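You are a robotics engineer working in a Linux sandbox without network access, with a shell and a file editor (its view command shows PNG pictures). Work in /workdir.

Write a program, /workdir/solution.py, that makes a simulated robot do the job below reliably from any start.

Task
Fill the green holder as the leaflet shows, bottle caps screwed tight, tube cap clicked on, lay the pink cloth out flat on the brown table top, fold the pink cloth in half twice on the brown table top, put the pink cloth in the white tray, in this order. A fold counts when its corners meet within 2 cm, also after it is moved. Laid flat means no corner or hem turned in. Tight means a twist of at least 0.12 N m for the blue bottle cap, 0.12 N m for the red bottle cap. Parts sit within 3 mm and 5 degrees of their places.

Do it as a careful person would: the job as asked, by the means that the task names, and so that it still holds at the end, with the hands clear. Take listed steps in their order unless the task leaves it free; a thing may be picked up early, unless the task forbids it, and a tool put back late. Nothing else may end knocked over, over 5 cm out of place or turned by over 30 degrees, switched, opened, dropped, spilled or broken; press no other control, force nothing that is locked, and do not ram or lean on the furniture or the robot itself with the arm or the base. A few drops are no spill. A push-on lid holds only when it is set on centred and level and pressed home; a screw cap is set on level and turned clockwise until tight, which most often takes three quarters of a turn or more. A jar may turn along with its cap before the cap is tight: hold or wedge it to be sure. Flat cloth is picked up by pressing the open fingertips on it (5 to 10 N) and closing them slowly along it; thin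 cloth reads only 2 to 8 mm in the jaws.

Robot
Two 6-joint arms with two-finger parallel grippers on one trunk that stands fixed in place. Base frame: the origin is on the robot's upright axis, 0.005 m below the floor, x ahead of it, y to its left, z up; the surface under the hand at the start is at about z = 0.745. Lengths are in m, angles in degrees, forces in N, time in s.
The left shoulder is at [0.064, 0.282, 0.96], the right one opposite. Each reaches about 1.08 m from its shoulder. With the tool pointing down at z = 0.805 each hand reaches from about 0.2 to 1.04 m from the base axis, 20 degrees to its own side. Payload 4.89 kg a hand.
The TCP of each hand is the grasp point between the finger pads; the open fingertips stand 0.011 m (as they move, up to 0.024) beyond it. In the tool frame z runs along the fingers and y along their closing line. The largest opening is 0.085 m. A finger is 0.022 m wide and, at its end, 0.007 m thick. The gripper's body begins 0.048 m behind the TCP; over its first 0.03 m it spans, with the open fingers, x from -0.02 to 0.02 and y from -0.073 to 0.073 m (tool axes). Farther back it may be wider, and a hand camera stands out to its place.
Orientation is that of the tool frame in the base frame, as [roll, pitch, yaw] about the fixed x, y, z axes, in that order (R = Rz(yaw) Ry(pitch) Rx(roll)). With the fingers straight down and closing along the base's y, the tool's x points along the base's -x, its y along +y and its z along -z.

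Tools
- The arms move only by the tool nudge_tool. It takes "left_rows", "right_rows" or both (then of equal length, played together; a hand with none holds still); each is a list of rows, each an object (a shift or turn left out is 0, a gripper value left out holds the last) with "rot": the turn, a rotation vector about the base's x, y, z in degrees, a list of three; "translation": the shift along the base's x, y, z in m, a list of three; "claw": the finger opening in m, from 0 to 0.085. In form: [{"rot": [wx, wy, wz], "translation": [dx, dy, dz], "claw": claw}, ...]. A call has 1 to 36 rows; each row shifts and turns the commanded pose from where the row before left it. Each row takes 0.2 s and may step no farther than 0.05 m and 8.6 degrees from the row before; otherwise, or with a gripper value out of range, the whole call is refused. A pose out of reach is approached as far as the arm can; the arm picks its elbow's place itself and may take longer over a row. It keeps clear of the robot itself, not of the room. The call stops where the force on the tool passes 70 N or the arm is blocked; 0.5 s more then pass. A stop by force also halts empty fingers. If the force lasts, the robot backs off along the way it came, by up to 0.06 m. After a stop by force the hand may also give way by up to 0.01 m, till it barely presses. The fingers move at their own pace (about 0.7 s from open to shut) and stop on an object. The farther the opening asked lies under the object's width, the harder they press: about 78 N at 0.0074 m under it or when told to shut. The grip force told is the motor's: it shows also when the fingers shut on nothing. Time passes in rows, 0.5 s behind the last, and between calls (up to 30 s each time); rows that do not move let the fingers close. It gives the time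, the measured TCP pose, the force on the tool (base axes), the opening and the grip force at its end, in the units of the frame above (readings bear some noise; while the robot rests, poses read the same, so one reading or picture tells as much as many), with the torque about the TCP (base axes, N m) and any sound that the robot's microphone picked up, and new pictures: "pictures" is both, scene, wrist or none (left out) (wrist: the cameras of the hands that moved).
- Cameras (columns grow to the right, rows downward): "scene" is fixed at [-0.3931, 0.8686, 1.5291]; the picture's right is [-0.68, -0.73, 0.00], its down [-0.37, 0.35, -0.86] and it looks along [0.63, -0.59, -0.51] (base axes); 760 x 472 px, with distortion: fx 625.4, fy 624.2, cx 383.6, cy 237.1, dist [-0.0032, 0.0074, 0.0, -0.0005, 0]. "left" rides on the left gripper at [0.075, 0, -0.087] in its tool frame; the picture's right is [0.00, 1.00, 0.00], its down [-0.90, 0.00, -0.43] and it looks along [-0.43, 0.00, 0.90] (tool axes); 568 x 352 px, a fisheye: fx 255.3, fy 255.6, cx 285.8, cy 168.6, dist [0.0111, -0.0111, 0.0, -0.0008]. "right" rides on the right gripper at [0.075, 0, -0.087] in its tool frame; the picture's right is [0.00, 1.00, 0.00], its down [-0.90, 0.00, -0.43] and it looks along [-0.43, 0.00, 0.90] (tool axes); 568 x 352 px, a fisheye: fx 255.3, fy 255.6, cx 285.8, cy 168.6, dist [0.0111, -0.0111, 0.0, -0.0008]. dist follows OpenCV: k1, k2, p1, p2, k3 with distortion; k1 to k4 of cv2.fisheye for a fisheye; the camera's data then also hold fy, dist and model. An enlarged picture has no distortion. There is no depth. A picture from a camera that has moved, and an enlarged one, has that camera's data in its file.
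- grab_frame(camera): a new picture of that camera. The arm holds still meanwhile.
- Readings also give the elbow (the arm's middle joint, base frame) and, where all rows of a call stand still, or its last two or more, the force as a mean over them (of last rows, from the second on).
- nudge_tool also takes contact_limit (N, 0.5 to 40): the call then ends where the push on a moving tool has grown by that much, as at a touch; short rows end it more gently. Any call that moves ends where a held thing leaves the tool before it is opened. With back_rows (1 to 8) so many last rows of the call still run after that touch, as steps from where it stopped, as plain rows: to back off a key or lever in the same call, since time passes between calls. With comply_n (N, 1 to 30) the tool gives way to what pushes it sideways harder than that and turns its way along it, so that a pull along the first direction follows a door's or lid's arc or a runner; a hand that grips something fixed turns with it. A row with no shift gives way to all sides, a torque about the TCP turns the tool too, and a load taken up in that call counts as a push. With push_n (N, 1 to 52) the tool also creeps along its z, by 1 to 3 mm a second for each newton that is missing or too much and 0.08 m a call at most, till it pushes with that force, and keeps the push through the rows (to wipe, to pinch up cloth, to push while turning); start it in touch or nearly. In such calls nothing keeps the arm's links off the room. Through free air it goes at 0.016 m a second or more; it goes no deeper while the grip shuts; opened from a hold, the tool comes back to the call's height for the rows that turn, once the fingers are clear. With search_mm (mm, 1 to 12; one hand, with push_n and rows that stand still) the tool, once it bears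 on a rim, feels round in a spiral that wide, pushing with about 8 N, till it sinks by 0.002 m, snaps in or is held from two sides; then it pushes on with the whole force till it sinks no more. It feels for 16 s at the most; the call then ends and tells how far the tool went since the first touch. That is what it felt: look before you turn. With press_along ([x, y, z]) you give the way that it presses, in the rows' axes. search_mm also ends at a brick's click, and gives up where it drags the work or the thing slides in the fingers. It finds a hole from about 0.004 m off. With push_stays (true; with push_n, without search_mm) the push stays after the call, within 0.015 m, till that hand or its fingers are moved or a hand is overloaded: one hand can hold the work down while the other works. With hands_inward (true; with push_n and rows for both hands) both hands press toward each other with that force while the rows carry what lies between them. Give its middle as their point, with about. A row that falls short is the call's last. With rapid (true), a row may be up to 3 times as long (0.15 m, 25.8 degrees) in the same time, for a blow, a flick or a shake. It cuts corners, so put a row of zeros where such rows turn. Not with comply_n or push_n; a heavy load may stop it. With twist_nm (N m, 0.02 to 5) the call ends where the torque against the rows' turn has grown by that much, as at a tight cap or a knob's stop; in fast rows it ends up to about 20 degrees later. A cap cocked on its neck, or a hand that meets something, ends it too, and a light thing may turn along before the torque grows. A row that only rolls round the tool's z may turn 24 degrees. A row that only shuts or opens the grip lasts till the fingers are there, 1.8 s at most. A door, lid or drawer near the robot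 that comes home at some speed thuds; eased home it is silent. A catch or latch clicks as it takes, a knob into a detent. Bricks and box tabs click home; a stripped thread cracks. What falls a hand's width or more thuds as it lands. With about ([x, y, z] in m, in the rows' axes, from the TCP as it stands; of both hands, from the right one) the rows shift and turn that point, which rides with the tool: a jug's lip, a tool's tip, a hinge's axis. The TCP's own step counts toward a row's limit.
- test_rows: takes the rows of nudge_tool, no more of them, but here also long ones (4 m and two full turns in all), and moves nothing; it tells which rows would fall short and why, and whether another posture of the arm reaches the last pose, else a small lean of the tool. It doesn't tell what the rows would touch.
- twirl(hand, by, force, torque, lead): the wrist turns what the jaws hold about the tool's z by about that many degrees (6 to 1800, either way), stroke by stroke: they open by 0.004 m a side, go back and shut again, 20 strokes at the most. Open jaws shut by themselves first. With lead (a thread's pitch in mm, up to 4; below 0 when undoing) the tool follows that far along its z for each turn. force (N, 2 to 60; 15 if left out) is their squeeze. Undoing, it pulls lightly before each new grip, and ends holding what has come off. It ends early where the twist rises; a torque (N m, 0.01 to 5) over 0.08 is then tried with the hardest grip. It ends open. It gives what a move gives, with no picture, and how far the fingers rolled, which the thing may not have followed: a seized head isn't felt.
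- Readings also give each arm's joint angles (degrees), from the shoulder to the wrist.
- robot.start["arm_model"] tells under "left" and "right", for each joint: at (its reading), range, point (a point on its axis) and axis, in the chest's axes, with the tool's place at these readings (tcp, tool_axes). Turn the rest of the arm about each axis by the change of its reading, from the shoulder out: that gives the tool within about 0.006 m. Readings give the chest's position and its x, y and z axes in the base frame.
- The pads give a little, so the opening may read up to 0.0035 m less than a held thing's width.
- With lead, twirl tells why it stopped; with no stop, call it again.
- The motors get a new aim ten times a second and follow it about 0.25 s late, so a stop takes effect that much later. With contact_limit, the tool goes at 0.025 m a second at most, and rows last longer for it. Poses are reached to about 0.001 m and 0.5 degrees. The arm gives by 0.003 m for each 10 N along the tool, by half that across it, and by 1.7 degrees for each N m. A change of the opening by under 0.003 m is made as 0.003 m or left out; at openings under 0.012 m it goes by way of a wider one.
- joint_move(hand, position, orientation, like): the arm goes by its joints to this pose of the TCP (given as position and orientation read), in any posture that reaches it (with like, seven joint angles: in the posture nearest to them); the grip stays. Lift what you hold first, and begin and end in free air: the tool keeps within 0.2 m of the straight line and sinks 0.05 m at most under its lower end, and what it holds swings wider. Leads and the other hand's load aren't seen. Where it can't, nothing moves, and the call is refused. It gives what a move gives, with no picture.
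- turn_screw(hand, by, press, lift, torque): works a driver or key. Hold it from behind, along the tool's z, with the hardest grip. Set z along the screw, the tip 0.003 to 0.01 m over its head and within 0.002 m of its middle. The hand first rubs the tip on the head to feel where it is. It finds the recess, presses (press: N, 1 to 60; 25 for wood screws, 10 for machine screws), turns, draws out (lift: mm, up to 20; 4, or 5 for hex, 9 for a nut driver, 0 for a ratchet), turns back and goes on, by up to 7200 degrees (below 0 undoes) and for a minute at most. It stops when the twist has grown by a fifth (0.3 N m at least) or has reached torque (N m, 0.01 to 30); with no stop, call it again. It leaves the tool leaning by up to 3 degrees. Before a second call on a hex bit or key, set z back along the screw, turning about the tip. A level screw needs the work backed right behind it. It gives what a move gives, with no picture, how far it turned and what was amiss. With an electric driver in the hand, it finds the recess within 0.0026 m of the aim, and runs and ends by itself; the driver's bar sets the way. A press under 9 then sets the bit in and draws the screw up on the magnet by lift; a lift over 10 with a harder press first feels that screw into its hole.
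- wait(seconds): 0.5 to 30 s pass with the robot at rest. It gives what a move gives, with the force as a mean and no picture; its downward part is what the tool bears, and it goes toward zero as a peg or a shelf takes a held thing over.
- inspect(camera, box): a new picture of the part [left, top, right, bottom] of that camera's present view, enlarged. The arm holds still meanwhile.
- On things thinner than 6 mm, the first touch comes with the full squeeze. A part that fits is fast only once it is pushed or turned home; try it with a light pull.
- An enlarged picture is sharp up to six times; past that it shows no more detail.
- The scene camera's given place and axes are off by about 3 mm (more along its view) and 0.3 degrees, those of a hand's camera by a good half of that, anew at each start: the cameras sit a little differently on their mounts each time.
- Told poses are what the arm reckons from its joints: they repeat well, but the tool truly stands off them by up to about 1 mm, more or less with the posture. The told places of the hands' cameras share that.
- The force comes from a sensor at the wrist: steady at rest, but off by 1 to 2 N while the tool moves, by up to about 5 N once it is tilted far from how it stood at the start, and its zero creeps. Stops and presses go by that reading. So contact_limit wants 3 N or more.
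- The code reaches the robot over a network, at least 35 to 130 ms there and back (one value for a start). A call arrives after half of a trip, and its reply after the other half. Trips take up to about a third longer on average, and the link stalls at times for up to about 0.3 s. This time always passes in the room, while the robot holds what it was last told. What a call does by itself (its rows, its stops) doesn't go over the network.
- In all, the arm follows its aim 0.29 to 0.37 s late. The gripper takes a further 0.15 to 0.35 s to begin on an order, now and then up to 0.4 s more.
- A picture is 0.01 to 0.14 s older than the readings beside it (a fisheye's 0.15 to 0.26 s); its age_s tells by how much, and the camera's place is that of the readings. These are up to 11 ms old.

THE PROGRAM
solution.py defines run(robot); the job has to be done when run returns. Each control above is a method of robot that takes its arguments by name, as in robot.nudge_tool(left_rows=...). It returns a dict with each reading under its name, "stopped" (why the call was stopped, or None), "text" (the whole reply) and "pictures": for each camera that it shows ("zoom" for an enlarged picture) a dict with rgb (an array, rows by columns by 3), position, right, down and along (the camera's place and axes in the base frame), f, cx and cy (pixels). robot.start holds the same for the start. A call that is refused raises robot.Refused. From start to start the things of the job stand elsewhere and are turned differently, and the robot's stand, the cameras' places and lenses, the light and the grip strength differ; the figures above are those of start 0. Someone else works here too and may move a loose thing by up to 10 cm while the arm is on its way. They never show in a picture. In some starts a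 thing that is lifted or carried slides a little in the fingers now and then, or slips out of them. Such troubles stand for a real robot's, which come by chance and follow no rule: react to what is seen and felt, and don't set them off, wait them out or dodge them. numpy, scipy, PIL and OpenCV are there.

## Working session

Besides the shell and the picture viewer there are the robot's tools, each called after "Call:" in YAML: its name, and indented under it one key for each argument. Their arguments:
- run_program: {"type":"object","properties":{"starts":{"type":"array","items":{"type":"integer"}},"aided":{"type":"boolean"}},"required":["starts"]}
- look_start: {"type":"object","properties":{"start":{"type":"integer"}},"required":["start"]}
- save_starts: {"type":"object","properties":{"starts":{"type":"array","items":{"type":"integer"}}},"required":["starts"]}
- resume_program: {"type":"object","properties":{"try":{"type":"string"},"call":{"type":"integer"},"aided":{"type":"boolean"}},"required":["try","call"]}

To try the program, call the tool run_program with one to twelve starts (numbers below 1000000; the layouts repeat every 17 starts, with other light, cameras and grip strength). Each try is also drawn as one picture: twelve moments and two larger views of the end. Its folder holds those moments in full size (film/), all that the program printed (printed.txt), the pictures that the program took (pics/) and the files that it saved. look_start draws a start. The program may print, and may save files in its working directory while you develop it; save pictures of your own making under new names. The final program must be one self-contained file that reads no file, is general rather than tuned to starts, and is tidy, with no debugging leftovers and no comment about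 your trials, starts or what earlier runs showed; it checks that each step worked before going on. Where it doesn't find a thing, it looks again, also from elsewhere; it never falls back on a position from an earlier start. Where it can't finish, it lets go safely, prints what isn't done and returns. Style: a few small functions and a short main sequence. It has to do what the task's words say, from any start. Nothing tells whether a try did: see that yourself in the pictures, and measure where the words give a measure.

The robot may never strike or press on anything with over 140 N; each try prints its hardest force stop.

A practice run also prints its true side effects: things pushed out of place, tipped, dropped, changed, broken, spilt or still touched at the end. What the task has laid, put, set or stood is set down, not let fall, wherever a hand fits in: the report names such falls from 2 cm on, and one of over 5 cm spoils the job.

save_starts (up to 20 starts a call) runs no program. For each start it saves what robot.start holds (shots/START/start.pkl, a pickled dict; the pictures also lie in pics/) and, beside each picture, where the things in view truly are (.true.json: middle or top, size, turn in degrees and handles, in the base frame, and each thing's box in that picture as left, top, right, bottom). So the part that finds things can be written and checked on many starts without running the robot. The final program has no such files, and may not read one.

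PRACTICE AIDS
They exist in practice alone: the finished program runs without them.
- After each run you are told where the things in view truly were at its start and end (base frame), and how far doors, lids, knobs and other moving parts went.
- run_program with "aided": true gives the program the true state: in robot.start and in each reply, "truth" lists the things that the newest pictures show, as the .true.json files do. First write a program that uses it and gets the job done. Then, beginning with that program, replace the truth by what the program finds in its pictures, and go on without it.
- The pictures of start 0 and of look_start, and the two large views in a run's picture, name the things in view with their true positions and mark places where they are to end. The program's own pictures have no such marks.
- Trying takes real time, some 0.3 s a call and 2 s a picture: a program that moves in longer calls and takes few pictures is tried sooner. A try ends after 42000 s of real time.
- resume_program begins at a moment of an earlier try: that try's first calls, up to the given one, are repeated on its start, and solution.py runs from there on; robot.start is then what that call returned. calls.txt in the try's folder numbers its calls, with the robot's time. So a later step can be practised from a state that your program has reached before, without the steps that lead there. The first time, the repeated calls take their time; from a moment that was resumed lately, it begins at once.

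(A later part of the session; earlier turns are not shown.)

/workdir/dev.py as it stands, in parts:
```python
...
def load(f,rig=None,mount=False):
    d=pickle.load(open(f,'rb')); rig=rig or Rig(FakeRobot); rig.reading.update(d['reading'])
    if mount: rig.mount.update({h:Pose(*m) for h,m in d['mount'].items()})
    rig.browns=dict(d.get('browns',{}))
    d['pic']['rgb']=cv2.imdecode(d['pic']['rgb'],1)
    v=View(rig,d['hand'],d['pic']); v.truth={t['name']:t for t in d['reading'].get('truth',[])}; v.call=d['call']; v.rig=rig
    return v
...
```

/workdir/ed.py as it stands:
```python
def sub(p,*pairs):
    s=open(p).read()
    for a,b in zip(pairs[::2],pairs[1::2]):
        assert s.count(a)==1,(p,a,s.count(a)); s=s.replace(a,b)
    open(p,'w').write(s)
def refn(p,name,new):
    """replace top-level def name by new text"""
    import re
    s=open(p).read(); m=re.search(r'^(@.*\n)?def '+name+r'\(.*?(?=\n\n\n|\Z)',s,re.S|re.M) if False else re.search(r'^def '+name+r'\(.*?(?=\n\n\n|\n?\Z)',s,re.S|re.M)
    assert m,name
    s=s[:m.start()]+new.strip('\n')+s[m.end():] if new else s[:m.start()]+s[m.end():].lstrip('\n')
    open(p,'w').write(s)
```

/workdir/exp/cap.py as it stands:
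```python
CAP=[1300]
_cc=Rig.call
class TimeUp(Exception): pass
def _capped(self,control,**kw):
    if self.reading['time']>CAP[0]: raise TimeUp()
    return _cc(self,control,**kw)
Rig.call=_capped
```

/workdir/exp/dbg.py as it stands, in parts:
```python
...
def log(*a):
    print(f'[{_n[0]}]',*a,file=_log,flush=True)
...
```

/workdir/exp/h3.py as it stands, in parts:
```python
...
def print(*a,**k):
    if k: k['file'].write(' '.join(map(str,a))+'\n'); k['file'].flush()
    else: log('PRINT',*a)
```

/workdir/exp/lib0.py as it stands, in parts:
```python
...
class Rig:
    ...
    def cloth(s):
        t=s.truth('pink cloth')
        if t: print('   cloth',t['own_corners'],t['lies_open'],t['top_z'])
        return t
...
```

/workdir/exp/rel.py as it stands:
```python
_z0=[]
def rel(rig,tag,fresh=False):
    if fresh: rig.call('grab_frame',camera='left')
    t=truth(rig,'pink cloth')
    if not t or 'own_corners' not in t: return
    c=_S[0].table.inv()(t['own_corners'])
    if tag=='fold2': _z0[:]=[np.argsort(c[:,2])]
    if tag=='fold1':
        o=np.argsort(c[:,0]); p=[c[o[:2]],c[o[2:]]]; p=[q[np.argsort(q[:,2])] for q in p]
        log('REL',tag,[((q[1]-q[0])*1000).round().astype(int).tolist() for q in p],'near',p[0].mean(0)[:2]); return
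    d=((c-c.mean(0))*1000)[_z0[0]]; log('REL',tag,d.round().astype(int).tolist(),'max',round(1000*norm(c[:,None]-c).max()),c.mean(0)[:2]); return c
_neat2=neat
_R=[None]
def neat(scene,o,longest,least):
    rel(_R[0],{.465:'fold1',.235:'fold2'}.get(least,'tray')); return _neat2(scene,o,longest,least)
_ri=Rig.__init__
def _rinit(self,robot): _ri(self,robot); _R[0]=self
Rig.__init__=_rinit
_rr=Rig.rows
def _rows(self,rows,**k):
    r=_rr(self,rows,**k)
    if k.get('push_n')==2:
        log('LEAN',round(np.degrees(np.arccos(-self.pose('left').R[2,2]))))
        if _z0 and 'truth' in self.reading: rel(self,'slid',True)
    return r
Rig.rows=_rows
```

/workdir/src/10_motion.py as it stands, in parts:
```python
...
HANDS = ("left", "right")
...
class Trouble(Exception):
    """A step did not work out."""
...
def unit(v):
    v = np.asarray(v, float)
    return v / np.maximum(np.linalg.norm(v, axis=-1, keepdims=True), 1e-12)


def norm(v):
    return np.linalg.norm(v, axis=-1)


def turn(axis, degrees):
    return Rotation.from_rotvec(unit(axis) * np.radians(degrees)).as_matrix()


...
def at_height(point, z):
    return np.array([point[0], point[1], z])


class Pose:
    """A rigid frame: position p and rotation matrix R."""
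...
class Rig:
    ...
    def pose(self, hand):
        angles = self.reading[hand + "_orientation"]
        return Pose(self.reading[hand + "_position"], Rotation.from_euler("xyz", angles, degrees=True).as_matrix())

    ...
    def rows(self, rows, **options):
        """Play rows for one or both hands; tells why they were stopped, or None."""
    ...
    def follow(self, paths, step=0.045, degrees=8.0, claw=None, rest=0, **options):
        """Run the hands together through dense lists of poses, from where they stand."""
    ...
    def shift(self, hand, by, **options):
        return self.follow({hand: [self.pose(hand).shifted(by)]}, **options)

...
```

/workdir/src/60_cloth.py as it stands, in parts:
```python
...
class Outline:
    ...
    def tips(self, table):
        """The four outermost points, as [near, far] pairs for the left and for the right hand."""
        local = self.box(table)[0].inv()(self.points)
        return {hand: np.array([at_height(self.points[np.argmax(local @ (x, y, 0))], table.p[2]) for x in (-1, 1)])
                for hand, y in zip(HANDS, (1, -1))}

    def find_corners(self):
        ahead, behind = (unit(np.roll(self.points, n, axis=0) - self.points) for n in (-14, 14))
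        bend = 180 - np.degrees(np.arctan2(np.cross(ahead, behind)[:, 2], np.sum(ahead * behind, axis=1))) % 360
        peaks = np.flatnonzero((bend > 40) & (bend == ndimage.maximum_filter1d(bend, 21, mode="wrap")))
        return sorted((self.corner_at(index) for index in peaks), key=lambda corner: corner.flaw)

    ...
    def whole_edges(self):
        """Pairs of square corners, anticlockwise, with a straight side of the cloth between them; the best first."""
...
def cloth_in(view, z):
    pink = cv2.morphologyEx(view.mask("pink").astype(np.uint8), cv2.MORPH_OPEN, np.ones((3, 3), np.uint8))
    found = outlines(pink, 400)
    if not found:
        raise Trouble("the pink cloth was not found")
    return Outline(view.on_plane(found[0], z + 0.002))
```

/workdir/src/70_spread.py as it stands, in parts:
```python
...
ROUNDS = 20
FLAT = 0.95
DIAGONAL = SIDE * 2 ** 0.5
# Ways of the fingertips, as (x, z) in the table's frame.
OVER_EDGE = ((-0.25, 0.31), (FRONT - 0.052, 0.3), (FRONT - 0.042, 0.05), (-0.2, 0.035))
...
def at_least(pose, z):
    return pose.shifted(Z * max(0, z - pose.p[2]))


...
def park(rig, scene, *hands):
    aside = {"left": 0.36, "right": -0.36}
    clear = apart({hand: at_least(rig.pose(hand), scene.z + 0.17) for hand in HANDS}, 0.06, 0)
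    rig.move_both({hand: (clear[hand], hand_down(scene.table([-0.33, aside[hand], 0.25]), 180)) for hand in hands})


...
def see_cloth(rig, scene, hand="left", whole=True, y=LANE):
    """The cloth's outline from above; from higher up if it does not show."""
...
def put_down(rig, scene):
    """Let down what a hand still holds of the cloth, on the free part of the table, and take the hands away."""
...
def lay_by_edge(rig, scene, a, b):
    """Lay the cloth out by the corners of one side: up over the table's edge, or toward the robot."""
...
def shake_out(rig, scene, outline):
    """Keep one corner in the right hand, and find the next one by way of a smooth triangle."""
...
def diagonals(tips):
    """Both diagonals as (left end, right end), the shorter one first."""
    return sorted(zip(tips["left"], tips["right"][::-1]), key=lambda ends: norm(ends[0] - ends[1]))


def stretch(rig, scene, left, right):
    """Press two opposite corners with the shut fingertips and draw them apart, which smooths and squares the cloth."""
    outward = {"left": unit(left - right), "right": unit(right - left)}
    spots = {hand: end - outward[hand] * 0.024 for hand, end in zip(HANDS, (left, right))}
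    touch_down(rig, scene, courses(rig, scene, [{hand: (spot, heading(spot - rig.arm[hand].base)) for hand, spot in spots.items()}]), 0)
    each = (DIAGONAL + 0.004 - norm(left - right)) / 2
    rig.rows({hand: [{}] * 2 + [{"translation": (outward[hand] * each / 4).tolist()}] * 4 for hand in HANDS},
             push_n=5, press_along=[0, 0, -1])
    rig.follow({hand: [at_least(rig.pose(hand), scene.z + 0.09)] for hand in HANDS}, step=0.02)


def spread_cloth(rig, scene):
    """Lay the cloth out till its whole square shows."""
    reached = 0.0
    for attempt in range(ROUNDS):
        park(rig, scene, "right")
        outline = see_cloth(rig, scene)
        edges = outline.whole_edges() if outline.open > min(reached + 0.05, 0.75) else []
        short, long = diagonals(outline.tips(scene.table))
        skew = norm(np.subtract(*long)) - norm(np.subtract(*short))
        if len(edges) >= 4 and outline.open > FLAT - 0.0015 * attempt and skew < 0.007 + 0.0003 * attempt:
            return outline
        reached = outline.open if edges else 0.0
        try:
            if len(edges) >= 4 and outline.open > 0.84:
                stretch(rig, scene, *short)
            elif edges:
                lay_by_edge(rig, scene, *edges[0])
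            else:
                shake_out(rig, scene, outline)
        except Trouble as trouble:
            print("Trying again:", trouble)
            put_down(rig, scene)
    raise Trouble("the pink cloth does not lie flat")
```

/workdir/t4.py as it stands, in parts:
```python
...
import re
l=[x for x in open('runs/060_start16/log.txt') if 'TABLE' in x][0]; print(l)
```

View /workdir/m.png

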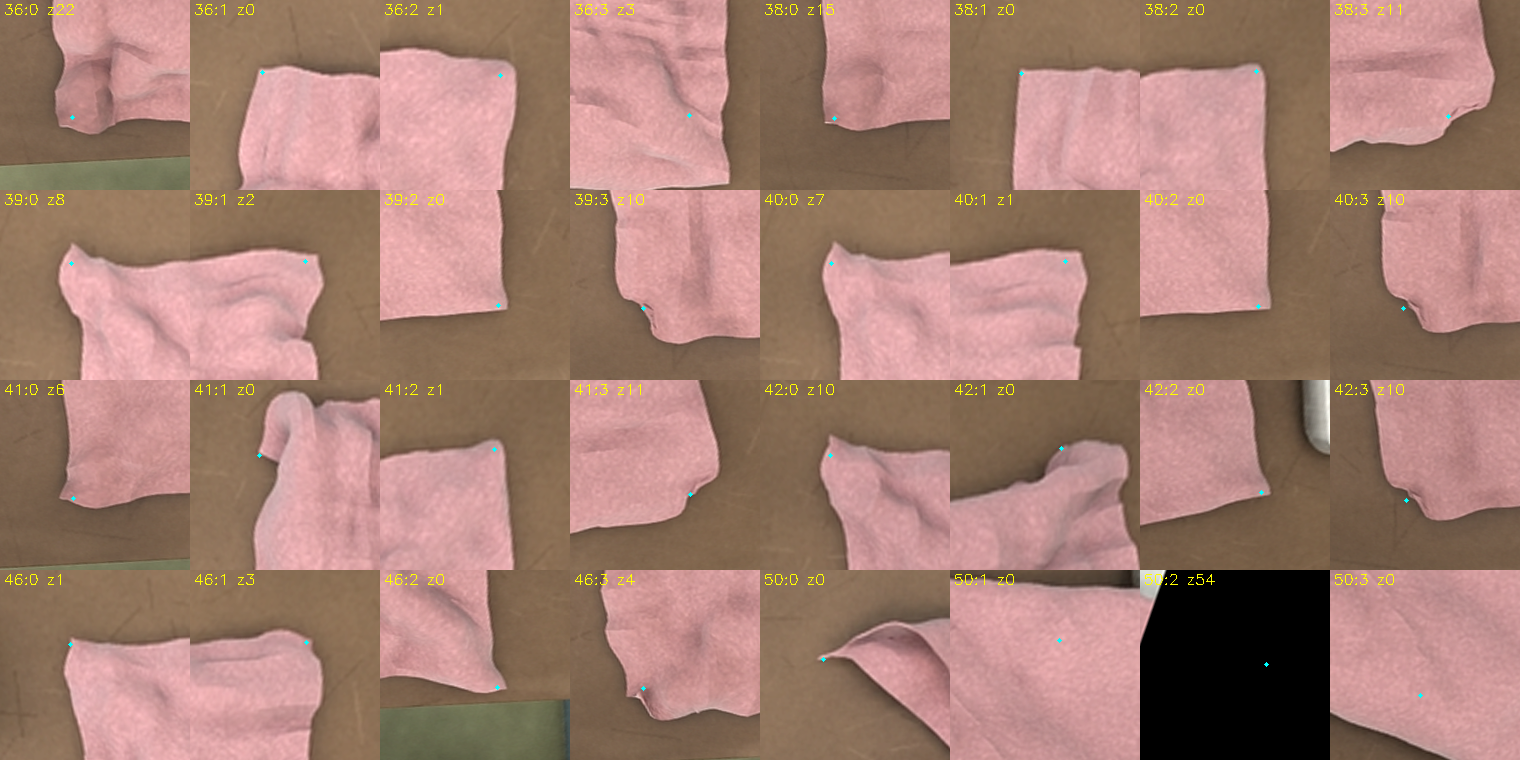

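```bash
cd /workdir && cat dev.py | head -50; cat tabs.py | head -20
```

```text
import glob,pickle,sys
for _f in sorted(glob.glob('/workdir/src/*.py')): exec(compile(open(_f).read(),_f,'exec'))
np.set_printoptions(precision=4,suppress=True,linewidth=200)
_start=pickle.load(open('/workdir/shots/0/start.pkl','rb'))
class FakeRobot: start=_start
def load(f,rig=None,mount=False):
    d=pickle.load(open(f,'rb')); rig=rig or Rig(FakeRobot); rig.reading.update(d['reading'])
    if mount: rig.mount.update({h:Pose(*m) for h,m in d['mount'].items()})
    rig.browns=dict(d.get('browns',{}))
    d['pic']['rgb']=cv2.imdecode(d['pic']['rgb'],1)
    v=View(rig,d['hand'],d['pic']); v.truth={t['name']:t for t in d['reading'].get('truth',[])}; v.call=d['call']; v.rig=rig
    return v
def bgr(v): return np.ascontiguousarray(v.rgb[...,::-1]).astype(np.uint8)
PAL=np.array([[60,90,120],[255,255,255],[200,160,255],[0,255,255],[0,128,255],[0,0,255],[200,0,150],[255,0,0],[160,160,0],[0,200,0],[0,0,0]],np.uint8)
def montage(ims,cols,out,w=None):
    if w: ims=[cv2.resize(i,(w,w*i.shape[0]//i.shape[1]),interpolation=cv2.INTER_AREA) for i in ims]
    ims=ims+[np.zeros_like(ims[0])]*(-len(ims)%cols)
    cv2.imwrite(out,np.vstack([np.hstack(ims[i:i+cols]) for i in range(0,len(ims),cols)]))
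from dev import *
import json
def table_of(s):
    for f in sorted(glob.glob(f'/workdir/shots/{s}/pics/*.true.json')):
        d=json.load(open(f)); d=d if isinstance(d,list) else d.get('things',d)
        for t in d:
            if t['name']=='white tray':
                R=turn(Z,t['yaw']+90); return Pose(np.r_[t['centre'][:2],t['foot_top_z'][0]]+R@[0.15,0.33,0],R)
if __name__=='__main__':
  for s in range(17):
    T=table_of(s); st=pickle.load(open(f'shots/{s}/start.pkl','rb'))
    print(s,T.p.round(3),round(heading(T.R[:,0]),1),'rbase',T.inv()([0.06,-0.42,0.96]).round(2),'rhand',T.inv()(st['right_position']).round(2),'relbow',T.inv()(st['right_elbow']).round(2),'lhand',np.round(st['left_position'],2))
```

```bash
cd /workdir && cat > t_blunt.py <<'E'
from dev import *
import re
def missing(self,tip):
    outward=unit(at_height(tip-self.centre,0)); near=self.points[(self.points-tip)@outward>-0.015]
    return np.ptp(near@np.cross(Z,outward))/2-0.015
for d in sorted(glob.glob('runs/'+sys.argv[1])):
    L=open(d+'/log.txt').read(); m=re.search(r'TABLE (\[.*?\]) (\S+)',L)
    T=Pose(eval(m[1]),turn(Z,float(m[2]))); out=[]
    for k,a in re.findall(r'OUTLINE v (\d+) area (\S+)',L):
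        if float(a)<.86 or len(out)>7: continue
        v=load(f'{d}/view{int(k):03d}.pkl',mount=True); o=cloth_in(v,T.p[2]); tips=np.concatenate(list(o.tips(T).values()))
        out.append(f"v{k}:{o.open:.2f}/{len(o.whole_edges())}e{[round(1000*missing(o,t)) for t in tips]}".replace(' ',''))
    print(d[5:],*out)
E
python3 t_blunt.py '06[23]_*'; python3 t_blunt.py '047_*'
```

```text
047_start0 v41:0.87/4e[-5,0,0,0] v42:0.91/4e[-5,0,1,-1] v43:0.93/4e[-4,0,1,0]
047_start10 v35:0.93/4e[2,1,1,0] v36:0.98/4e[2,1,1,0]
047_start11
047_start13 v39:0.90/2e[1,3,-6,4] v40:0.88/2e[-2,0,1,12] v41:0.93/4e[-3,2,-4,3] v42:0.99/4e[-1,2,-1,3]
047_start14 v37:0.92/4e[0,-6,3,2] v38:0.97/4e[-1,-2,3,3] v39:0.98/4e[-1,-2,2,1]
047_start15 v38:0.89/4e[-5,-2,4,0] v39:0.93/4e[-4,0,3,1] v40:0.94/4e[-4,0,3,1] v41:0.94/4e[-4,1,4,1]
047_start16
047_start6 v43:0.86/3e[-2,8,-3,2]
047_start7 v43:0.92/4e[-2,5,1,6] v44:0.95/4e[-1,5,2,2] v45:0.96/4e[-1,4,1,2]
047_start9 v34:0.92/4e[-1,0,-1,-1] v35:0.98/4e[0,0,0,0]Traceback (most recent call last):
  File "/workdir/t_blunt.py", line 8, in <module>
    T=Pose(eval(m[1]),turn(Z,float(m[2]))); out=[]
                ~^^^
TypeError: 'NoneType' object is not subscriptable
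```

```bash
cd /workdir && python3 t_blunt.py '063_*'
```

```text
063_start102 v42:0.86/4e[0,1,-2,0] v43:0.96/4e[-1,3,1,1] v62:0.87/3e[0,0,2,1] v63:0.91/4e[2,0,1,3] v64:0.97/4e[0,0,1,3] v76:0.89/4e[0,0,-3,0] v77:0.97/4e[-1,1,-2,0] v103:0.87/4e[-1,-2,1,-4]
063_start110 v38:0.92/2e[3,2,12,1] v39:0.92/4e[13,-3,1,3] v40:0.94/4e[12,-2,2,2] v41:0.90/2e[0,2,13,0] v42:0.86/1e[12,-2,0,1] v46:0.89/2e[13,0,-5,6] v47:0.88/2e[15,0,-3,-2] v48:0.88/2e[15,0,-3,-2]
```

```bash
cd /workdir && python3 - <<'E'
from ed import *
sub('src/60_cloth.py','''    def find_corners(self):''','''    def missing(self, *tips):
        """How much of a square corner's point is missing at the bluntest of some tips."""
        ways = [unit(at_height(tip - self.centre, 0)) for tip in tips]
        ends = [self.points[(self.points - tip) @ way > -0.015] @ np.cross(Z, way) for tip, way in zip(tips, ways)]
        return max(0, max(map(np.ptp, ends)) / 2 - 0.015)

    def find_corners(self):''')
sub('src/70_spread.py','''             push_n=5, press_along=[0, 0, -1])
    rig.follow({hand: [at_least(rig.pose(hand), scene.z + 0.09)] for hand in HANDS}, step=0.02)
''','''             push_n=5, press_along=[0, 0, -1])
    for hand, end in zip(HANDS, (left, right)):
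        stroke = [Z * 0.003] + [outward[hand] * (0.018 + outline.missing(end)) / 3] * 3 + [Z * -0.003]
        rig.rows({hand: [{"translation": shift.tolist()} for shift in stroke]})
    rig.follow({hand: [at_least(rig.pose(hand), scene.z + 0.09)] for hand in HANDS}, step=0.02)
''','''def stretch(rig, scene, left, right):
    """Press two opposite corners with the shut fingertips and draw them apart, which smooths and squares the cloth."""''',
'''def stretch(rig, scene, outline, left, right):
    """Draw two opposite corners apart under the shut fingertips, which squares the cloth, and stroke their points flat."""''',
'FLAT = 0.95\n','FLAT = 0.95\nBLUNT = 0.007\n')
refn('src/70_spread.py','spread_cloth','''
def spread_cloth(rig, scene):
    """Lay the cloth out till its whole square shows; a point that stays bent through two layings is stroked out."""
    reached, bent = 0.0, 0
    for attempt in range(ROUNDS):
        park(rig, scene, "right")
        outline = see_cloth(rig, scene)
        edges = outline.whole_edges() if outline.open > min(reached + 0.05, 0.75) else []
        short, long = diagonals(outline.tips(scene.table))
        skew, missing = norm(np.subtract(*long)) - norm(np.subtract(*short)), outline.missing(*short, *long)
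        square = len(edges) >= 4 and outline.open > 0.84 and missing < BLUNT
        if square and outline.open > FLAT - 0.0015 * attempt and skew < 0.007 + 0.0003 * attempt:
            return outline
        reached = outline.open if edges else 0.0
        bent = bent % 2 + 1 if outline.open > 0.84 and BLUNT <= missing < 0.02 else 0
        try:
            if square or bent == 2:
                stretch(rig, scene, outline, *(short if square or outline.missing(*short) >= BLUNT else long))
            elif edges:
                lay_by_edge(rig, scene, *edges[0])
            else:
                shake_out(rig, scene, outline)
        except Trouble as trouble:
            print("Trying again:", trouble)
            put_down(rig, scene)
    raise Trouble("the pink cloth does not lie flat")
''')
E
cat cs.py; cat ks.sh; ./b.sh exp/k0.py exp/c0.py exp/h1.py exp/rel.py exp/cap.py
```

```text
import re,glob,sys,numpy as np
# cs.py RUNGLOB : cloth summary
for f in sorted(glob.glob('runs/'+sys.argv[1]+'/log.txt')):
    out=[];last=None
    for l in open(f):
        n=l.split(']')[0][1:]
        m=re.search(r'CLOTH .*?(\[\[.*\]\]) ([\d.]+)',l)
        if m: last=np.array(eval(m[1]))
        if 'TABLE' in l: out.append(l.split('TABLE')[1].strip()[:38])
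        if 'KIT DONE' in l: out.append(f'KIT@{n}')
        m=re.search(r'OUTLINE v (\d+) area ([\d.]+) edges (\[.*?\])',l)
        if m: out.append(f'{float(m[2]):.2f}e{len(eval(m[3]))}')
        if '>> lay_by' in l: out.append('EDGE')
        if '>> shake' in l: out.append('SHAKE')
        if '>> stretch' in l: out.append('STR')
        if 'PRINT' in l and any('KIT' in o for o in out): out.append('!'+l.strip()[-14:])
        if 'SCOOPW' in l: out.append('w'+l.split()[2])
        if 'CRASH' in l: out.append('CRASH')
        if ' FLAT' in l:
            d=np.linalg.norm; out.append(f'FLAT@{n}(skew {1000*(d(last[0]-last[2])-d(last[1]-last[3])):.0f})')
        if ' STEP' in l:
            c=(last-last.mean(0))*1000; D=np.linalg.norm(c[:,None]-c,axis=2); box=re.search(r'\[([\d. ]+)\] ([\d.]+)$',l)
            if 'first' in l:
                o=np.argsort(-c[:,1]); prs=[sorted(p,key=lambda i:c[i,2]) for p in (o[:2],o[2:])]
                t=' '.join(str((c[b]-c[a]).round().astype(int).tolist()) for a,b in prs); order=[prs[0][1],prs[0][0],prs[1][0],prs[1][1]]
            else: t=f'max {D.max():.0f} '+str((c[order] if 'order' in dir() else c).round().astype(int).tolist()).replace(' ','')
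            out.append(f'\n     {l.split()[2]}@{n} {t} box {box[1]} {box[2]}')
    print(f[5:-8],*out)
#!/bin/bash
# ks.sh RUNPREFIX : kit summary per start
for d in runs/$1*; do echo "== $d $(grep -c 'search_mm' $d/log.txt) searches; $(grep -o 't=[0-9.]*' $d/log.txt | tail -1)"
grep -E "PRINT|CRASH|Error" $d/log.txt | cut -c1-150
grep 'search_mm' $d/log.txt | sed -E 's/^(\[[0-9]+\]).*first touch: (\[[^]]*\]).*/   search \1 \2/' | cut -c1-90
grep INHAND $d/log.txt | python3 -c "
import sys,re
for l in sys.stdin:
    v=[float(x) for x in re.search(r'true-mine \[(.*?)\]',l).group(1).split()]; t=int(re.search(r'tilt (\d+)',l).group(1))
    if max(map(abs,v))>1.7 or t>1: print('  ',l.strip()[:90])"
echo "   tops" $(grep TOP $d/log.txt | awk '{print $NF}') " tilts" $(grep 'TRUE end' $d/log.txt | sed -E 's/.*\], [-0-9.]+, ([0-9]+), \[.*mine.*/\1/' | cut -c1-12)
done
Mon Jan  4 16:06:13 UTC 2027
```

Call:
run_program:
  starts: [110,102,1,2,3,4,5,12]
  aided: true

```text
start 110: the program ran to its end; ended at 52 s after 30 calls; force stops 0; side effects: wk cleaner is still touched; picture: runs/077_start110/film.png
truly, at the start (base frame, m): cleaner dropper bottle middle [0.732, 0.073, 0.774], turned -70.0 degrees; anti-static dropper bottle middle [0.767, 0.514, 0.774], turned -53.0 degrees; yellow dusting brush middle [0.629, 0.345, 0.74], turned 110.0 degrees; purple swab tube middle [0.772, 0.319, 0.769], turned 56.0 degrees; orange dust blower middle [0.867, 0.062, 0.779], turned -68.0 degrees; teal polishing block middle [0.673, 0.159, 0.759], turned 173.0 degrees; blue bottle cap middle [0.819, 0.449, 0.745], turned -14.0 degrees; red bottle cap middle [0.721, 0.384, 0.745], turned -108.0 degrees; white tube cap middle [0.751, 0.208, 0.741],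 turned 5.0 degrees; pink cloth middle [0.871, -0.082, 0.751], its own corners [[0.851, -0.016, 0.734], [0.937, -0.081, 0.738], [0.973, -0.179, 0.734], [0.787, -0.094, 0.734]], 32% lying open; brown table top top [0.953, -0.02, 0.733], turned -87.0 degrees; tray top [0.821, -0.358, 0.737], turned -87.0 degrees; white tray middle [0.821, -0.358, 0.743], turned -87.0 degrees
truly, at the end (base frame, m): cleaner dropper bottle middle [0.871, 0.389, 0.778], turned 94.0 degrees; anti-static dropper bottle middle [0.767, 0.514, 0.774], turned -53.0 degrees; yellow dusting brush middle [0.629, 0.345, 0.74], turned 110.0 degrees; purple swab tube middle [0.772, 0.319, 0.769], turned 56.0 degrees; orange dust blower middle [0.867, 0.062, 0.779], turned -68.0 degrees; teal polishing block middle [0.673, 0.159, 0.759], turned 173.0 degrees; blue bottle cap middle [0.819, 0.449, 0.745], turned -14.0 degrees; red bottle cap middle [0.721, 0.384, 0.745], turned -108.0 degrees; white tube cap middle [0.751, 0.208, 0.741], turned 5.0 degrees; pink cloth middle [0.871, -0.082, 0.751], its own corners [[0.851, -0.016, 0.734], [0.937, -0.081, 0.738], [0.973, -0.179, 0.734], [0.787, -0.094, 0.734]], 32% lying open; brown table top top [0.953, -0.02, 0.733], turned -87.0 degrees; tray top [0.821, -0.358, 0.737], turned -87.0 degrees; white tray middle [0.821, -0.358, 0.743], turned -87.0 degrees; wiping kit leaflet middle [1.095, 0.164, 0.866], turned -75.0 degrees; ceiling clip middle [0.851, 0.809, 0.761], turned -87.0 degrees; ceiling clip middle [0.796, 0.806, 0.761], turned -87.0 degrees

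start 102: the program ran to its end; ended at 52 s after 30 calls; force stops 0; side effects: wk cleaner is still touched; picture: runs/077_start102/film.png
truly, at the start (base frame, m): cleaner dropper bottle middle [0.561, 0.352, 0.786], turned 115.0 degrees; anti-static dropper bottle middle [0.578, 0.288, 0.786], turned 144.0 degrees; yellow dusting brush middle [0.502, 0.246, 0.752], turned 94.0 degrees; purple swab tube middle [0.445, 0.39, 0.781], turned -179.0 degrees; orange dust blower middle [0.478, 0.055, 0.791], turned 39.0 degrees; teal polishing block middle [0.612, 0.113, 0.771], turned -70.0 degrees; blue bottle cap middle [0.64, 0.057, 0.757], turned 42.0 degrees; red bottle cap middle [0.622, 0.224, 0.757], turned -147.0 degrees; white tube cap middle [0.551, 0.164, 0.753], turned -112.0 degrees; pink cloth middle [0.674, -0.115, 0.762], its own corners [[0.675, -0.05, 0.746], [0.746, -0.127, 0.746], [0.755, -0.219, 0.746], [0.593, -0.125, 0.746]], 31% lying open; brown table top top [0.764, -0.073, 0.745], turned -85.0 degrees; tray top [0.644, -0.415, 0.749], turned -85.0 degrees; white tray middle [0.644, -0.415, 0.755], turned -85.0 degrees; wiping kit leaflet middle [0.932, 0.185, 0.878], turned -72.0 degrees
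truly, at the end (base frame, m): cleaner dropper bottle middle [0.668, 0.333, 0.79], turned 95.0 degrees; anti-static dropper bottle middle [0.578, 0.288, 0.786], turned 144.0 degrees; yellow dusting brush middle [0.502, 0.246, 0.752], turned 94.0 degrees; purple swab tube middle [0.445, 0.39, 0.781], turned -179.0 degrees; orange dust blower middle [0.478, 0.055, 0.791], turned 39.0 degrees; teal polishing block middle [0.612, 0.113, 0.771], turned -70.0 degrees; blue bottle cap middle [0.64, 0.057, 0.757], turned 42.0 degrees; red bottle cap middle [0.622, 0.224, 0.757], turned -147.0 degrees; white tube cap middle [0.551, 0.164, 0.753], turned -112.0 degrees; pink cloth middle [0.674, -0.115, 0.762], its own corners [[0.675, -0.05, 0.746], [0.746, -0.127, 0.746], [0.755, -0.219, 0.746], [0.593, -0.125, 0.746]], 31% lying open; brown table top top [0.764, -0.073, 0.745], turned -85.0 degrees; tray top [0.644, -0.415, 0.749], turned -85.0 degrees; wiping kit leaflet middle [0.932, 0.185, 0.878], turned -72.0 degrees; white tray middle [0.644, -0.415, 0.755], turned -85.0 degrees; ceiling clip middle [0.634, 0.753, 0.772], turned -85.0 degrees; ceiling clip middle [0.578, 0.748, 0.772], turned -85.0 degrees

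start 1: the program ran to its end; ended at 56 s after 32 calls; force stops 0; side effects: wk cleaner is still touched; picture: runs/077_start1/film.png
truly, at the start (base frame, m): cleaner dropper bottle middle [0.771, 0.395, 0.785], turned 53.0 degrees; anti-static dropper bottle middle [0.764, 0.035, 0.785], turned 130.0 degrees; yellow dusting brush middle [0.66, 0.276, 0.752], turned 93.0 degrees; purple swab tube middle [0.85, 0.028, 0.781], turned 88.0 degrees; orange dust blower middle [0.682, -0.021, 0.791], turned 74.0 degrees; teal polishing block middle [0.735, 0.113, 0.771], turned -5.0 degrees; blue bottle cap middle [0.801, 0.093, 0.756], turned -146.0 degrees; red bottle cap middle [0.761, -0.029, 0.756], turned -161.0 degrees; white tube cap middle [0.759, 0.241, 0.753], turned -67.0 degrees; pink cloth middle [0.83, -0.057, 0.762], its own corners [[0.853, 0.005, 0.746], [0.889, -0.086, 0.746], [0.856, -0.187, 0.746], [0.777, -0.021, 0.768]], 30% lying open; brown table top top [0.911, -0.059, 0.745], turned -88.0 degrees; tray top [0.773, -0.394, 0.749], turned -88.0 degrees; white tray middle [0.773, -0.394, 0.755], turned -88.0 degrees
truly, at the end (base frame, m): cleaner dropper bottle middle [0.838, 0.351, 0.79], turned 91.0 degrees; anti-static dropper bottle middle [0.764, 0.035, 0.785], turned 130.0 degrees; yellow dusting brush middle [0.66, 0.276, 0.752], turned 93.0 degrees; purple swab tube middle [0.85, 0.028, 0.781], turned 88.0 degrees; orange dust blower middle [0.682, -0.021, 0.791], turned 74.0 degrees; teal polishing block middle [0.735, 0.113, 0.771], turned -5.0 degrees; blue bottle cap middle [0.801, 0.093, 0.756], turned -146.0 degrees; red bottle cap middle [0.761, -0.029, 0.756], turned -161.0 degrees; white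 tube cap middle [0.759, 0.241, 0.753], turned -67.0 degrees; pink cloth middle [0.83, -0.057, 0.762], its own corners [[0.853, 0.005, 0.746], [0.889, -0.086, 0.746], [0.856, -0.187, 0.746], [0.777, -0.021, 0.768]], 30% lying open; brown table top top [0.911, -0.059, 0.745], turned -88.0 degrees; tray top [0.773, -0.394, 0.749], turned -88.0 degrees; wiping kit leaflet middle [1.047, 0.245, 0.877], turned -102.0 degrees; white tray middle [0.773, -0.394, 0.755], turned -88.0 degrees; ceiling clip middle [0.826, 0.773, 0.772], turned -88.0 degrees; ceiling clip middle [0.77, 0.771, 0.772], turned -88.0 degrees

start 2: the program ran to its end; ended at 53 s after 30 calls; force stops 0; side effects: wk cleaner is still touched; picture: runs/077_start2/film.png
truly, at the start (base frame, m): cleaner dropper bottle middle [0.646, 0.298, 0.785], turned -1.0 degrees; anti-static dropper bottle middle [0.573, 0.154, 0.785], turned 64.0 degrees; yellow dusting brush middle [0.688, 0.41, 0.752], turned 119.0 degrees; purple swab tube middle [0.538, 0.099, 0.781], turned 175.0 degrees; orange dust blower middle [0.638, 0.01, 0.791], turned -38.0 degrees; teal polishing block middle [0.564, 0.403, 0.771], turned -147.0 degrees; blue bottle cap middle [0.677, 0.086, 0.756], turned 100.0 degrees; red bottle cap middle [0.624, 0.195, 0.756], turned -74.0 degrees; white tube cap middle [0.635, 0.504, 0.753], turned 64.0 degrees; pink cloth middle [0.694, -0.066, 0.762], its own corners [[0.692, 0.002, 0.746], [0.77, -0.064, 0.747], [0.789, -0.159, 0.746], [0.614, -0.071, 0.746]], 33% lying open; brown table top top [0.833, -0.053, 0.745], turned -91.0 degrees; tray top [0.676, -0.379, 0.749], turned -91.0 degrees; white tray middle [0.676, -0.379, 0.755], turned -91.0 degrees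; wiping kit leaflet middle [0.993, 0.075, 0.877], turned -85.0 degrees
truly, at the end (base frame, m): cleaner dropper bottle middle [0.781, 0.361, 0.789], turned 89.0 degrees; anti-static dropper bottle middle [0.573, 0.154, 0.785], turned 64.0 degrees; yellow dusting brush middle [0.688, 0.41, 0.752], turned 119.0 degrees; purple swab tube middle [0.538, 0.099, 0.781], turned 175.0 degrees; orange dust blower middle [0.638, 0.01, 0.791], turned -38.0 degrees; teal polishing block middle [0.564, 0.403, 0.771], turned -147.0 degrees; blue bottle cap middle [0.677, 0.086, 0.756], turned 100.0 degrees; red bottle cap middle [0.624, 0.195, 0.756], turned -74.0 degrees; white tube cap middle [0.635, 0.504, 0.753], turned 64.0 degrees; pink cloth middle [0.694, -0.066, 0.762], its own corners [[0.692, 0.002, 0.746], [0.77, -0.064, 0.747], [0.789, -0.159, 0.746], [0.614, -0.071, 0.746]], 33% lying open; brown table top top [0.833, -0.053, 0.745], turned -91.0 degrees; tray top [0.676, -0.379, 0.749], turned -91.0 degrees; white tray middle [0.676, -0.379, 0.755], turned -91.0 degrees; wiping kit leaflet middle [0.993, 0.075, 0.877], turned -85.0 degrees; ceiling clip middle [0.793, 0.782, 0.772], turned -91.0 degrees

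start 3: the program ran to its end; ended at 52 s after 30 calls; force stops 0; side effects: wk cleaner is still touched; picture: runs/077_start3/film.png
truly, at the start (base frame, m): cleaner dropper bottle middle [0.531, 0.426, 0.776], turned -77.0 degrees; anti-static dropper bottle middle [0.576, 0.209, 0.776], turned 166.0 degrees; yellow dusting brush middle [0.51, 0.246, 0.743], turned 108.0 degrees; purple swab tube middle [0.587, 0.093, 0.772], turned 38.0 degrees; orange dust blower middle [0.507, -0.009, 0.782], turned -54.0 degrees; teal polishing block middle [0.456, 0.164, 0.762], turned -180.0 degrees; blue bottle cap middle [0.621, -0.009, 0.747], turned -100.0 degrees; red bottle cap middle [0.574, 0.507, 0.747], turned -122.0 degrees; white tube cap middle [0.539, 0.08, 0.744], turned 7.0 degrees; pink cloth middle [0.717, -0.079, 0.753], its own corners [[0.717, -0.016, 0.737], [0.78, -0.111, 0.746], [0.793, -0.164, 0.737], [0.651, -0.083, 0.737]], 26% lying open; brown table top top [0.783, -0.023, 0.736], turned -85.0 degrees; tray top [0.66, -0.364, 0.74], turned -85.0 degrees; wiping kit leaflet middle [0.906, 0.167, 0.868], turned -84.0 degrees; white tray middle [0.66, -0.364, 0.746], turned -85.0 degrees
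truly, at the end (base frame, m): cleaner dropper bottle middle [0.69, 0.384, 0.78], turned -85.0 degrees; anti-static dropper bottle middle [0.576, 0.209, 0.776], turned 166.0 degrees; yellow dusting brush middle [0.51, 0.246, 0.743], turned 108.0 degrees; purple swab tube middle [0.587, 0.093, 0.772], turned 38.0 degrees; orange dust blower middle [0.507, -0.009, 0.782], turned -54.0 degrees; teal polishing block middle [0.456, 0.164, 0.762], turned -180.0 degrees; blue bottle cap middle [0.621, -0.009, 0.747], turned -100.0 degrees; red bottle cap middle [0.574, 0.507, 0.747], turned -122.0 degrees; white tube cap middle [0.539, 0.08, 0.744], turned 7.0 degrees; pink cloth middle [0.717, -0.079, 0.753], its own corners [[0.717, -0.016, 0.737], [0.78, -0.111, 0.746], [0.793, -0.164, 0.737], [0.651, -0.083, 0.737]], 26% lying open; brown table top top [0.783, -0.023, 0.736], turned -85.0 degrees; tray top [0.66, -0.364, 0.74], turned -85.0 degrees; wiping kit leaflet middle [0.906, 0.167, 0.868], turned -84.0 degrees; white tray middle [0.66, -0.364, 0.746], turned -85.0 degrees; ceiling clip middle [0.659, 0.804, 0.763], turned -85.0 degrees; ceiling clip middle [0.604, 0.8, 0.763], turned -85.0 degrees

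start 4: the program ran to its end; ended at 50 s after 30 calls; force stops 0; side effects: wk cleaner is still touched; picture: runs/077_start4/film.png
truly, at the start (base frame, m): cleaner dropper bottle middle [0.679, 0.454, 0.781], turned -79.0 degrees; anti-static dropper bottle middle [0.707, 0.061, 0.781], turned -43.0 degrees; yellow dusting brush middle [0.598, 0.411, 0.747], turned 85.0 degrees; purple swab tube middle [0.702, 0.197, 0.776], turned -23.0 degrees; orange dust blower middle [0.564, 0.171, 0.786], turned -131.0 degrees; teal polishing block middle [0.58, 0.281, 0.766], turned -173.0 degrees; blue bottle cap middle [0.63, 0.277, 0.752], turned -25.0 degrees; red bottle cap middle [0.529, 0.432, 0.752], turned 18.0 degrees; white tube cap middle [0.661, 0.508, 0.748], turned -117.0 degrees; pink cloth middle [0.854, 0.024, 0.756], its own corners [[0.846, 0.093, 0.741], [0.914, 0.021, 0.741], [0.939, -0.08, 0.741], [0.778, 0.028, 0.741]], 31% lying open; brown table top top [0.858, 0.049, 0.74], turned -86.0 degrees; tray top [0.732, -0.291, 0.744], turned -86.0 degrees; white tray middle [0.732, -0.291, 0.75], turned -86.0 degrees
truly, at the end (base frame, m): cleaner dropper bottle middle [0.769, 0.457, 0.785], turned -86.0 degrees; anti-static dropper bottle middle [0.707, 0.061, 0.781], turned -43.0 degrees; yellow dusting brush middle [0.598, 0.411, 0.747], turned 85.0 degrees; purple swab tube middle [0.702, 0.197, 0.776], turned -23.0 degrees; orange dust blower middle [0.564, 0.171, 0.786], turned -131.0 degrees; teal polishing block middle [0.58, 0.281, 0.766], turned -173.0 degrees; blue bottle cap middle [0.63, 0.277, 0.752], turned -25.0 degrees; red bottle cap middle [0.529, 0.432, 0.752], turned 18.0 degrees; white tube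 cap middle [0.661, 0.508, 0.748], turned -117.0 degrees; pink cloth middle [0.854, 0.024, 0.756], its own corners [[0.846, 0.093, 0.741], [0.914, 0.021, 0.741], [0.939, -0.08, 0.741], [0.778, 0.028, 0.741]], 31% lying open; brown table top top [0.858, 0.049, 0.74], turned -86.0 degrees; tray top [0.732, -0.291, 0.744], turned -86.0 degrees; wiping kit leaflet middle [1.0, 0.264, 0.873], turned -74.0 degrees; white tray middle [0.732, -0.291, 0.75], turned -86.0 degrees; ceiling clip middle [0.742, 0.877, 0.767], turned -86.0 degrees; ceiling clip middle [0.686, 0.873, 0.767], turned -86.0 degrees

start 5: the program ran to its end; ended at 51 s after 30 calls; force stops 0; side effects: wk cleaner is still touched; picture: runs/077_start5/film.png
truly, at the start (base frame, m): cleaner dropper bottle middle [0.627, 0.224, 0.79], turned -103.0 degrees; anti-static dropper bottle middle [0.814, 0.061, 0.79], turned 144.0 degrees; yellow dusting brush middle [0.683, 0.193, 0.756], turned 83.0 degrees; purple swab tube middle [0.636, 0.083, 0.785], turned -5.0 degrees; orange dust blower middle [0.741, 0.437, 0.795], turned -173.0 degrees; teal polishing block middle [0.536, 0.228, 0.775], turned 164.0 degrees; blue bottle cap middle [0.587, 0.334, 0.761], turned 125.0 degrees; red bottle cap middle [0.704, 0.309, 0.761], turned 167.0 degrees; white tube cap middle [0.5, 0.098, 0.757], turned -20.0 degrees; pink cloth middle [0.777, -0.052, 0.767], its own corners [[0.792, 0.008, 0.75], [0.838, -0.08, 0.757], [0.817, -0.175, 0.75], [0.727, -0.027, 0.766]], 28% lying open; brown table top top [0.827, -0.087, 0.75], turned -93.0 degrees; tray top [0.662, -0.41, 0.753], turned -93.0 degrees; white tray middle [0.662, -0.41, 0.759], turned -93.0 degrees; wiping kit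 leaflet middle [0.973, 0.076, 0.882], turned -86.0 degrees
truly, at the end (base frame, m): cleaner dropper bottle middle [0.786, 0.328, 0.794], turned -92.0 degrees; anti-static dropper bottle middle [0.814, 0.061, 0.79], turned 144.0 degrees; yellow dusting brush middle [0.683, 0.193, 0.756], turned 83.0 degrees; purple swab tube middle [0.636, 0.083, 0.785], turned -5.0 degrees; orange dust blower middle [0.741, 0.437, 0.795], turned -173.0 degrees; teal polishing block middle [0.536, 0.228, 0.775], turned 164.0 degrees; blue bottle cap middle [0.587, 0.334, 0.761], turned 125.0 degrees; red bottle cap middle [0.704, 0.309, 0.761], turned 167.0 degrees; white tube cap middle [0.5, 0.098, 0.757], turned -20.0 degrees; pink cloth middle [0.777, -0.052, 0.767], its own corners [[0.792, 0.008, 0.75], [0.838, -0.08, 0.757], [0.817, -0.175, 0.75], [0.727, -0.027, 0.766]], 28% lying open; brown table top top [0.827, -0.087, 0.75], turned -93.0 degrees; tray top [0.662, -0.41, 0.753], turned -93.0 degrees; white tray middle [0.662, -0.41, 0.759], turned -93.0 degrees; wiping kit leaflet middle [0.973, 0.076, 0.882], turned -86.0 degrees; ceiling clip middle [0.808, 0.748, 0.777], turned -93.0 degrees

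start 12: the program ran to its end; ended at 50 s after 30 calls; force stops 0; side effects: wk cleaner is still touched; picture: runs/077_start12/film.png
truly, at the start (base frame, m): cleaner dropper bottle middle [0.769, 0.109, 0.788], turned -34.0 degrees; anti-static dropper bottle middle [0.75, 0.439, 0.788], turned 174.0 degrees; yellow dusting brush middle [0.568, 0.337, 0.754], turned 75.0 degrees; purple swab tube middle [0.714, 0.111, 0.783], turned 170.0 degrees; orange dust blower middle [0.735, 0.334, 0.793], turned -18.0 degrees; teal polishing block middle [0.599, 0.222, 0.773], turned 3.0 degrees; blue bottle cap middle [0.736, 0.19, 0.759], turned 40.0 degrees; red bottle cap middle [0.656, 0.212, 0.759], turned 46.0 degrees; white tube cap middle [0.661, 0.285, 0.755], turned -150.0 degrees; pink cloth middle [0.787, -0.061, 0.762], its own corners [[0.78, 0.01, 0.748], [0.856, -0.033, 0.748], [0.888, -0.177, 0.748], [0.653, -0.083, 0.748]], 39% lying open; brown table top top [0.887, -0.047, 0.747], turned -87.0 degrees; tray top [0.754, -0.385, 0.751], turned -87.0 degrees; white tray middle [0.754, -0.385, 0.757], turned -87.0 degrees
truly, at the end (base frame, m): cleaner dropper bottle middle [0.806, 0.361, 0.792], turned 93.0 degrees; anti-static dropper bottle middle [0.75, 0.439, 0.788], turned 174.0 degrees; yellow dusting brush middle [0.568, 0.337, 0.754], turned 75.0 degrees; purple swab tube middle [0.714, 0.111, 0.783], turned 170.0 degrees; orange dust blower middle [0.735, 0.334, 0.793], turned -18.0 degrees; teal polishing block middle [0.599, 0.222, 0.773], turned 3.0 degrees; blue bottle cap middle [0.736, 0.19, 0.759], turned 40.0 degrees; red bottle cap middle [0.656, 0.212, 0.759], turned 46.0 degrees; white tube cap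 middle [0.661, 0.285, 0.755], turned -150.0 degrees; pink cloth middle [0.787, -0.061, 0.762], its own corners [[0.78, 0.01, 0.748], [0.856, -0.033, 0.748], [0.888, -0.177, 0.748], [0.653, -0.083, 0.748]], 39% lying open; brown table top top [0.887, -0.047, 0.747], turned -87.0 degrees; tray top [0.754, -0.385, 0.751], turned -87.0 degrees; wiping kit leaflet middle [1.039, 0.153, 0.88], turned -97.0 degrees; white tray middle [0.754, -0.385, 0.757], turned -87.0 degrees; ceiling clip middle [0.785, 0.782, 0.775], turned -87.0 degrees; ceiling clip middle [0.729, 0.779, 0.775], turned -87.0 degrees
```

```bash
cd /workdir && tail -12 runs/077_start5/log.txt | cut -c1-200; cat src/*.py exp/dbg.py exp/k0.py exp/c0.py exp/h1.py exp/rel.py exp/cap.py | grep -oE "^(def |class )?[A-Za-z_]+(, [A-Z_]+)* ?[=(]" | sed -E 's/^(def|class) //; s/ ?[=(]$//' | sort | uniq -d | tr '\n' ' '; echo; cat src/*.py | grep -oE "^(def |class )?[A-Za-z_]+ ?[=(]" | sed -E 's/^(def|class) //; s/ ?[=(]$//' | sort | uniq -d
```

```text
                                            ~~~~~~~^^^^^^^^^^^^^^^^
    return _wrapfunc(a, 'clip', a_min, a_max, out=out, **kwargs)
    return _wrapit(obj, method, *args, **kwds)
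    result = getattr(arr, method)(*args, **kwds)
    return um.clip(a, min, max, out=out, **kwargs)
           ~~~~~~~^^^^^^^^^^^^^^^^^^^^^^^^^^^^^^^^
TypeError: '>=' not supported between instances of 'Grip' and 'int'

_after calibrate cloth_in draw feel find_scene fit_holder let_go line_up lower_home neat pinch plan see_cloth seek_askew 
let_go
```

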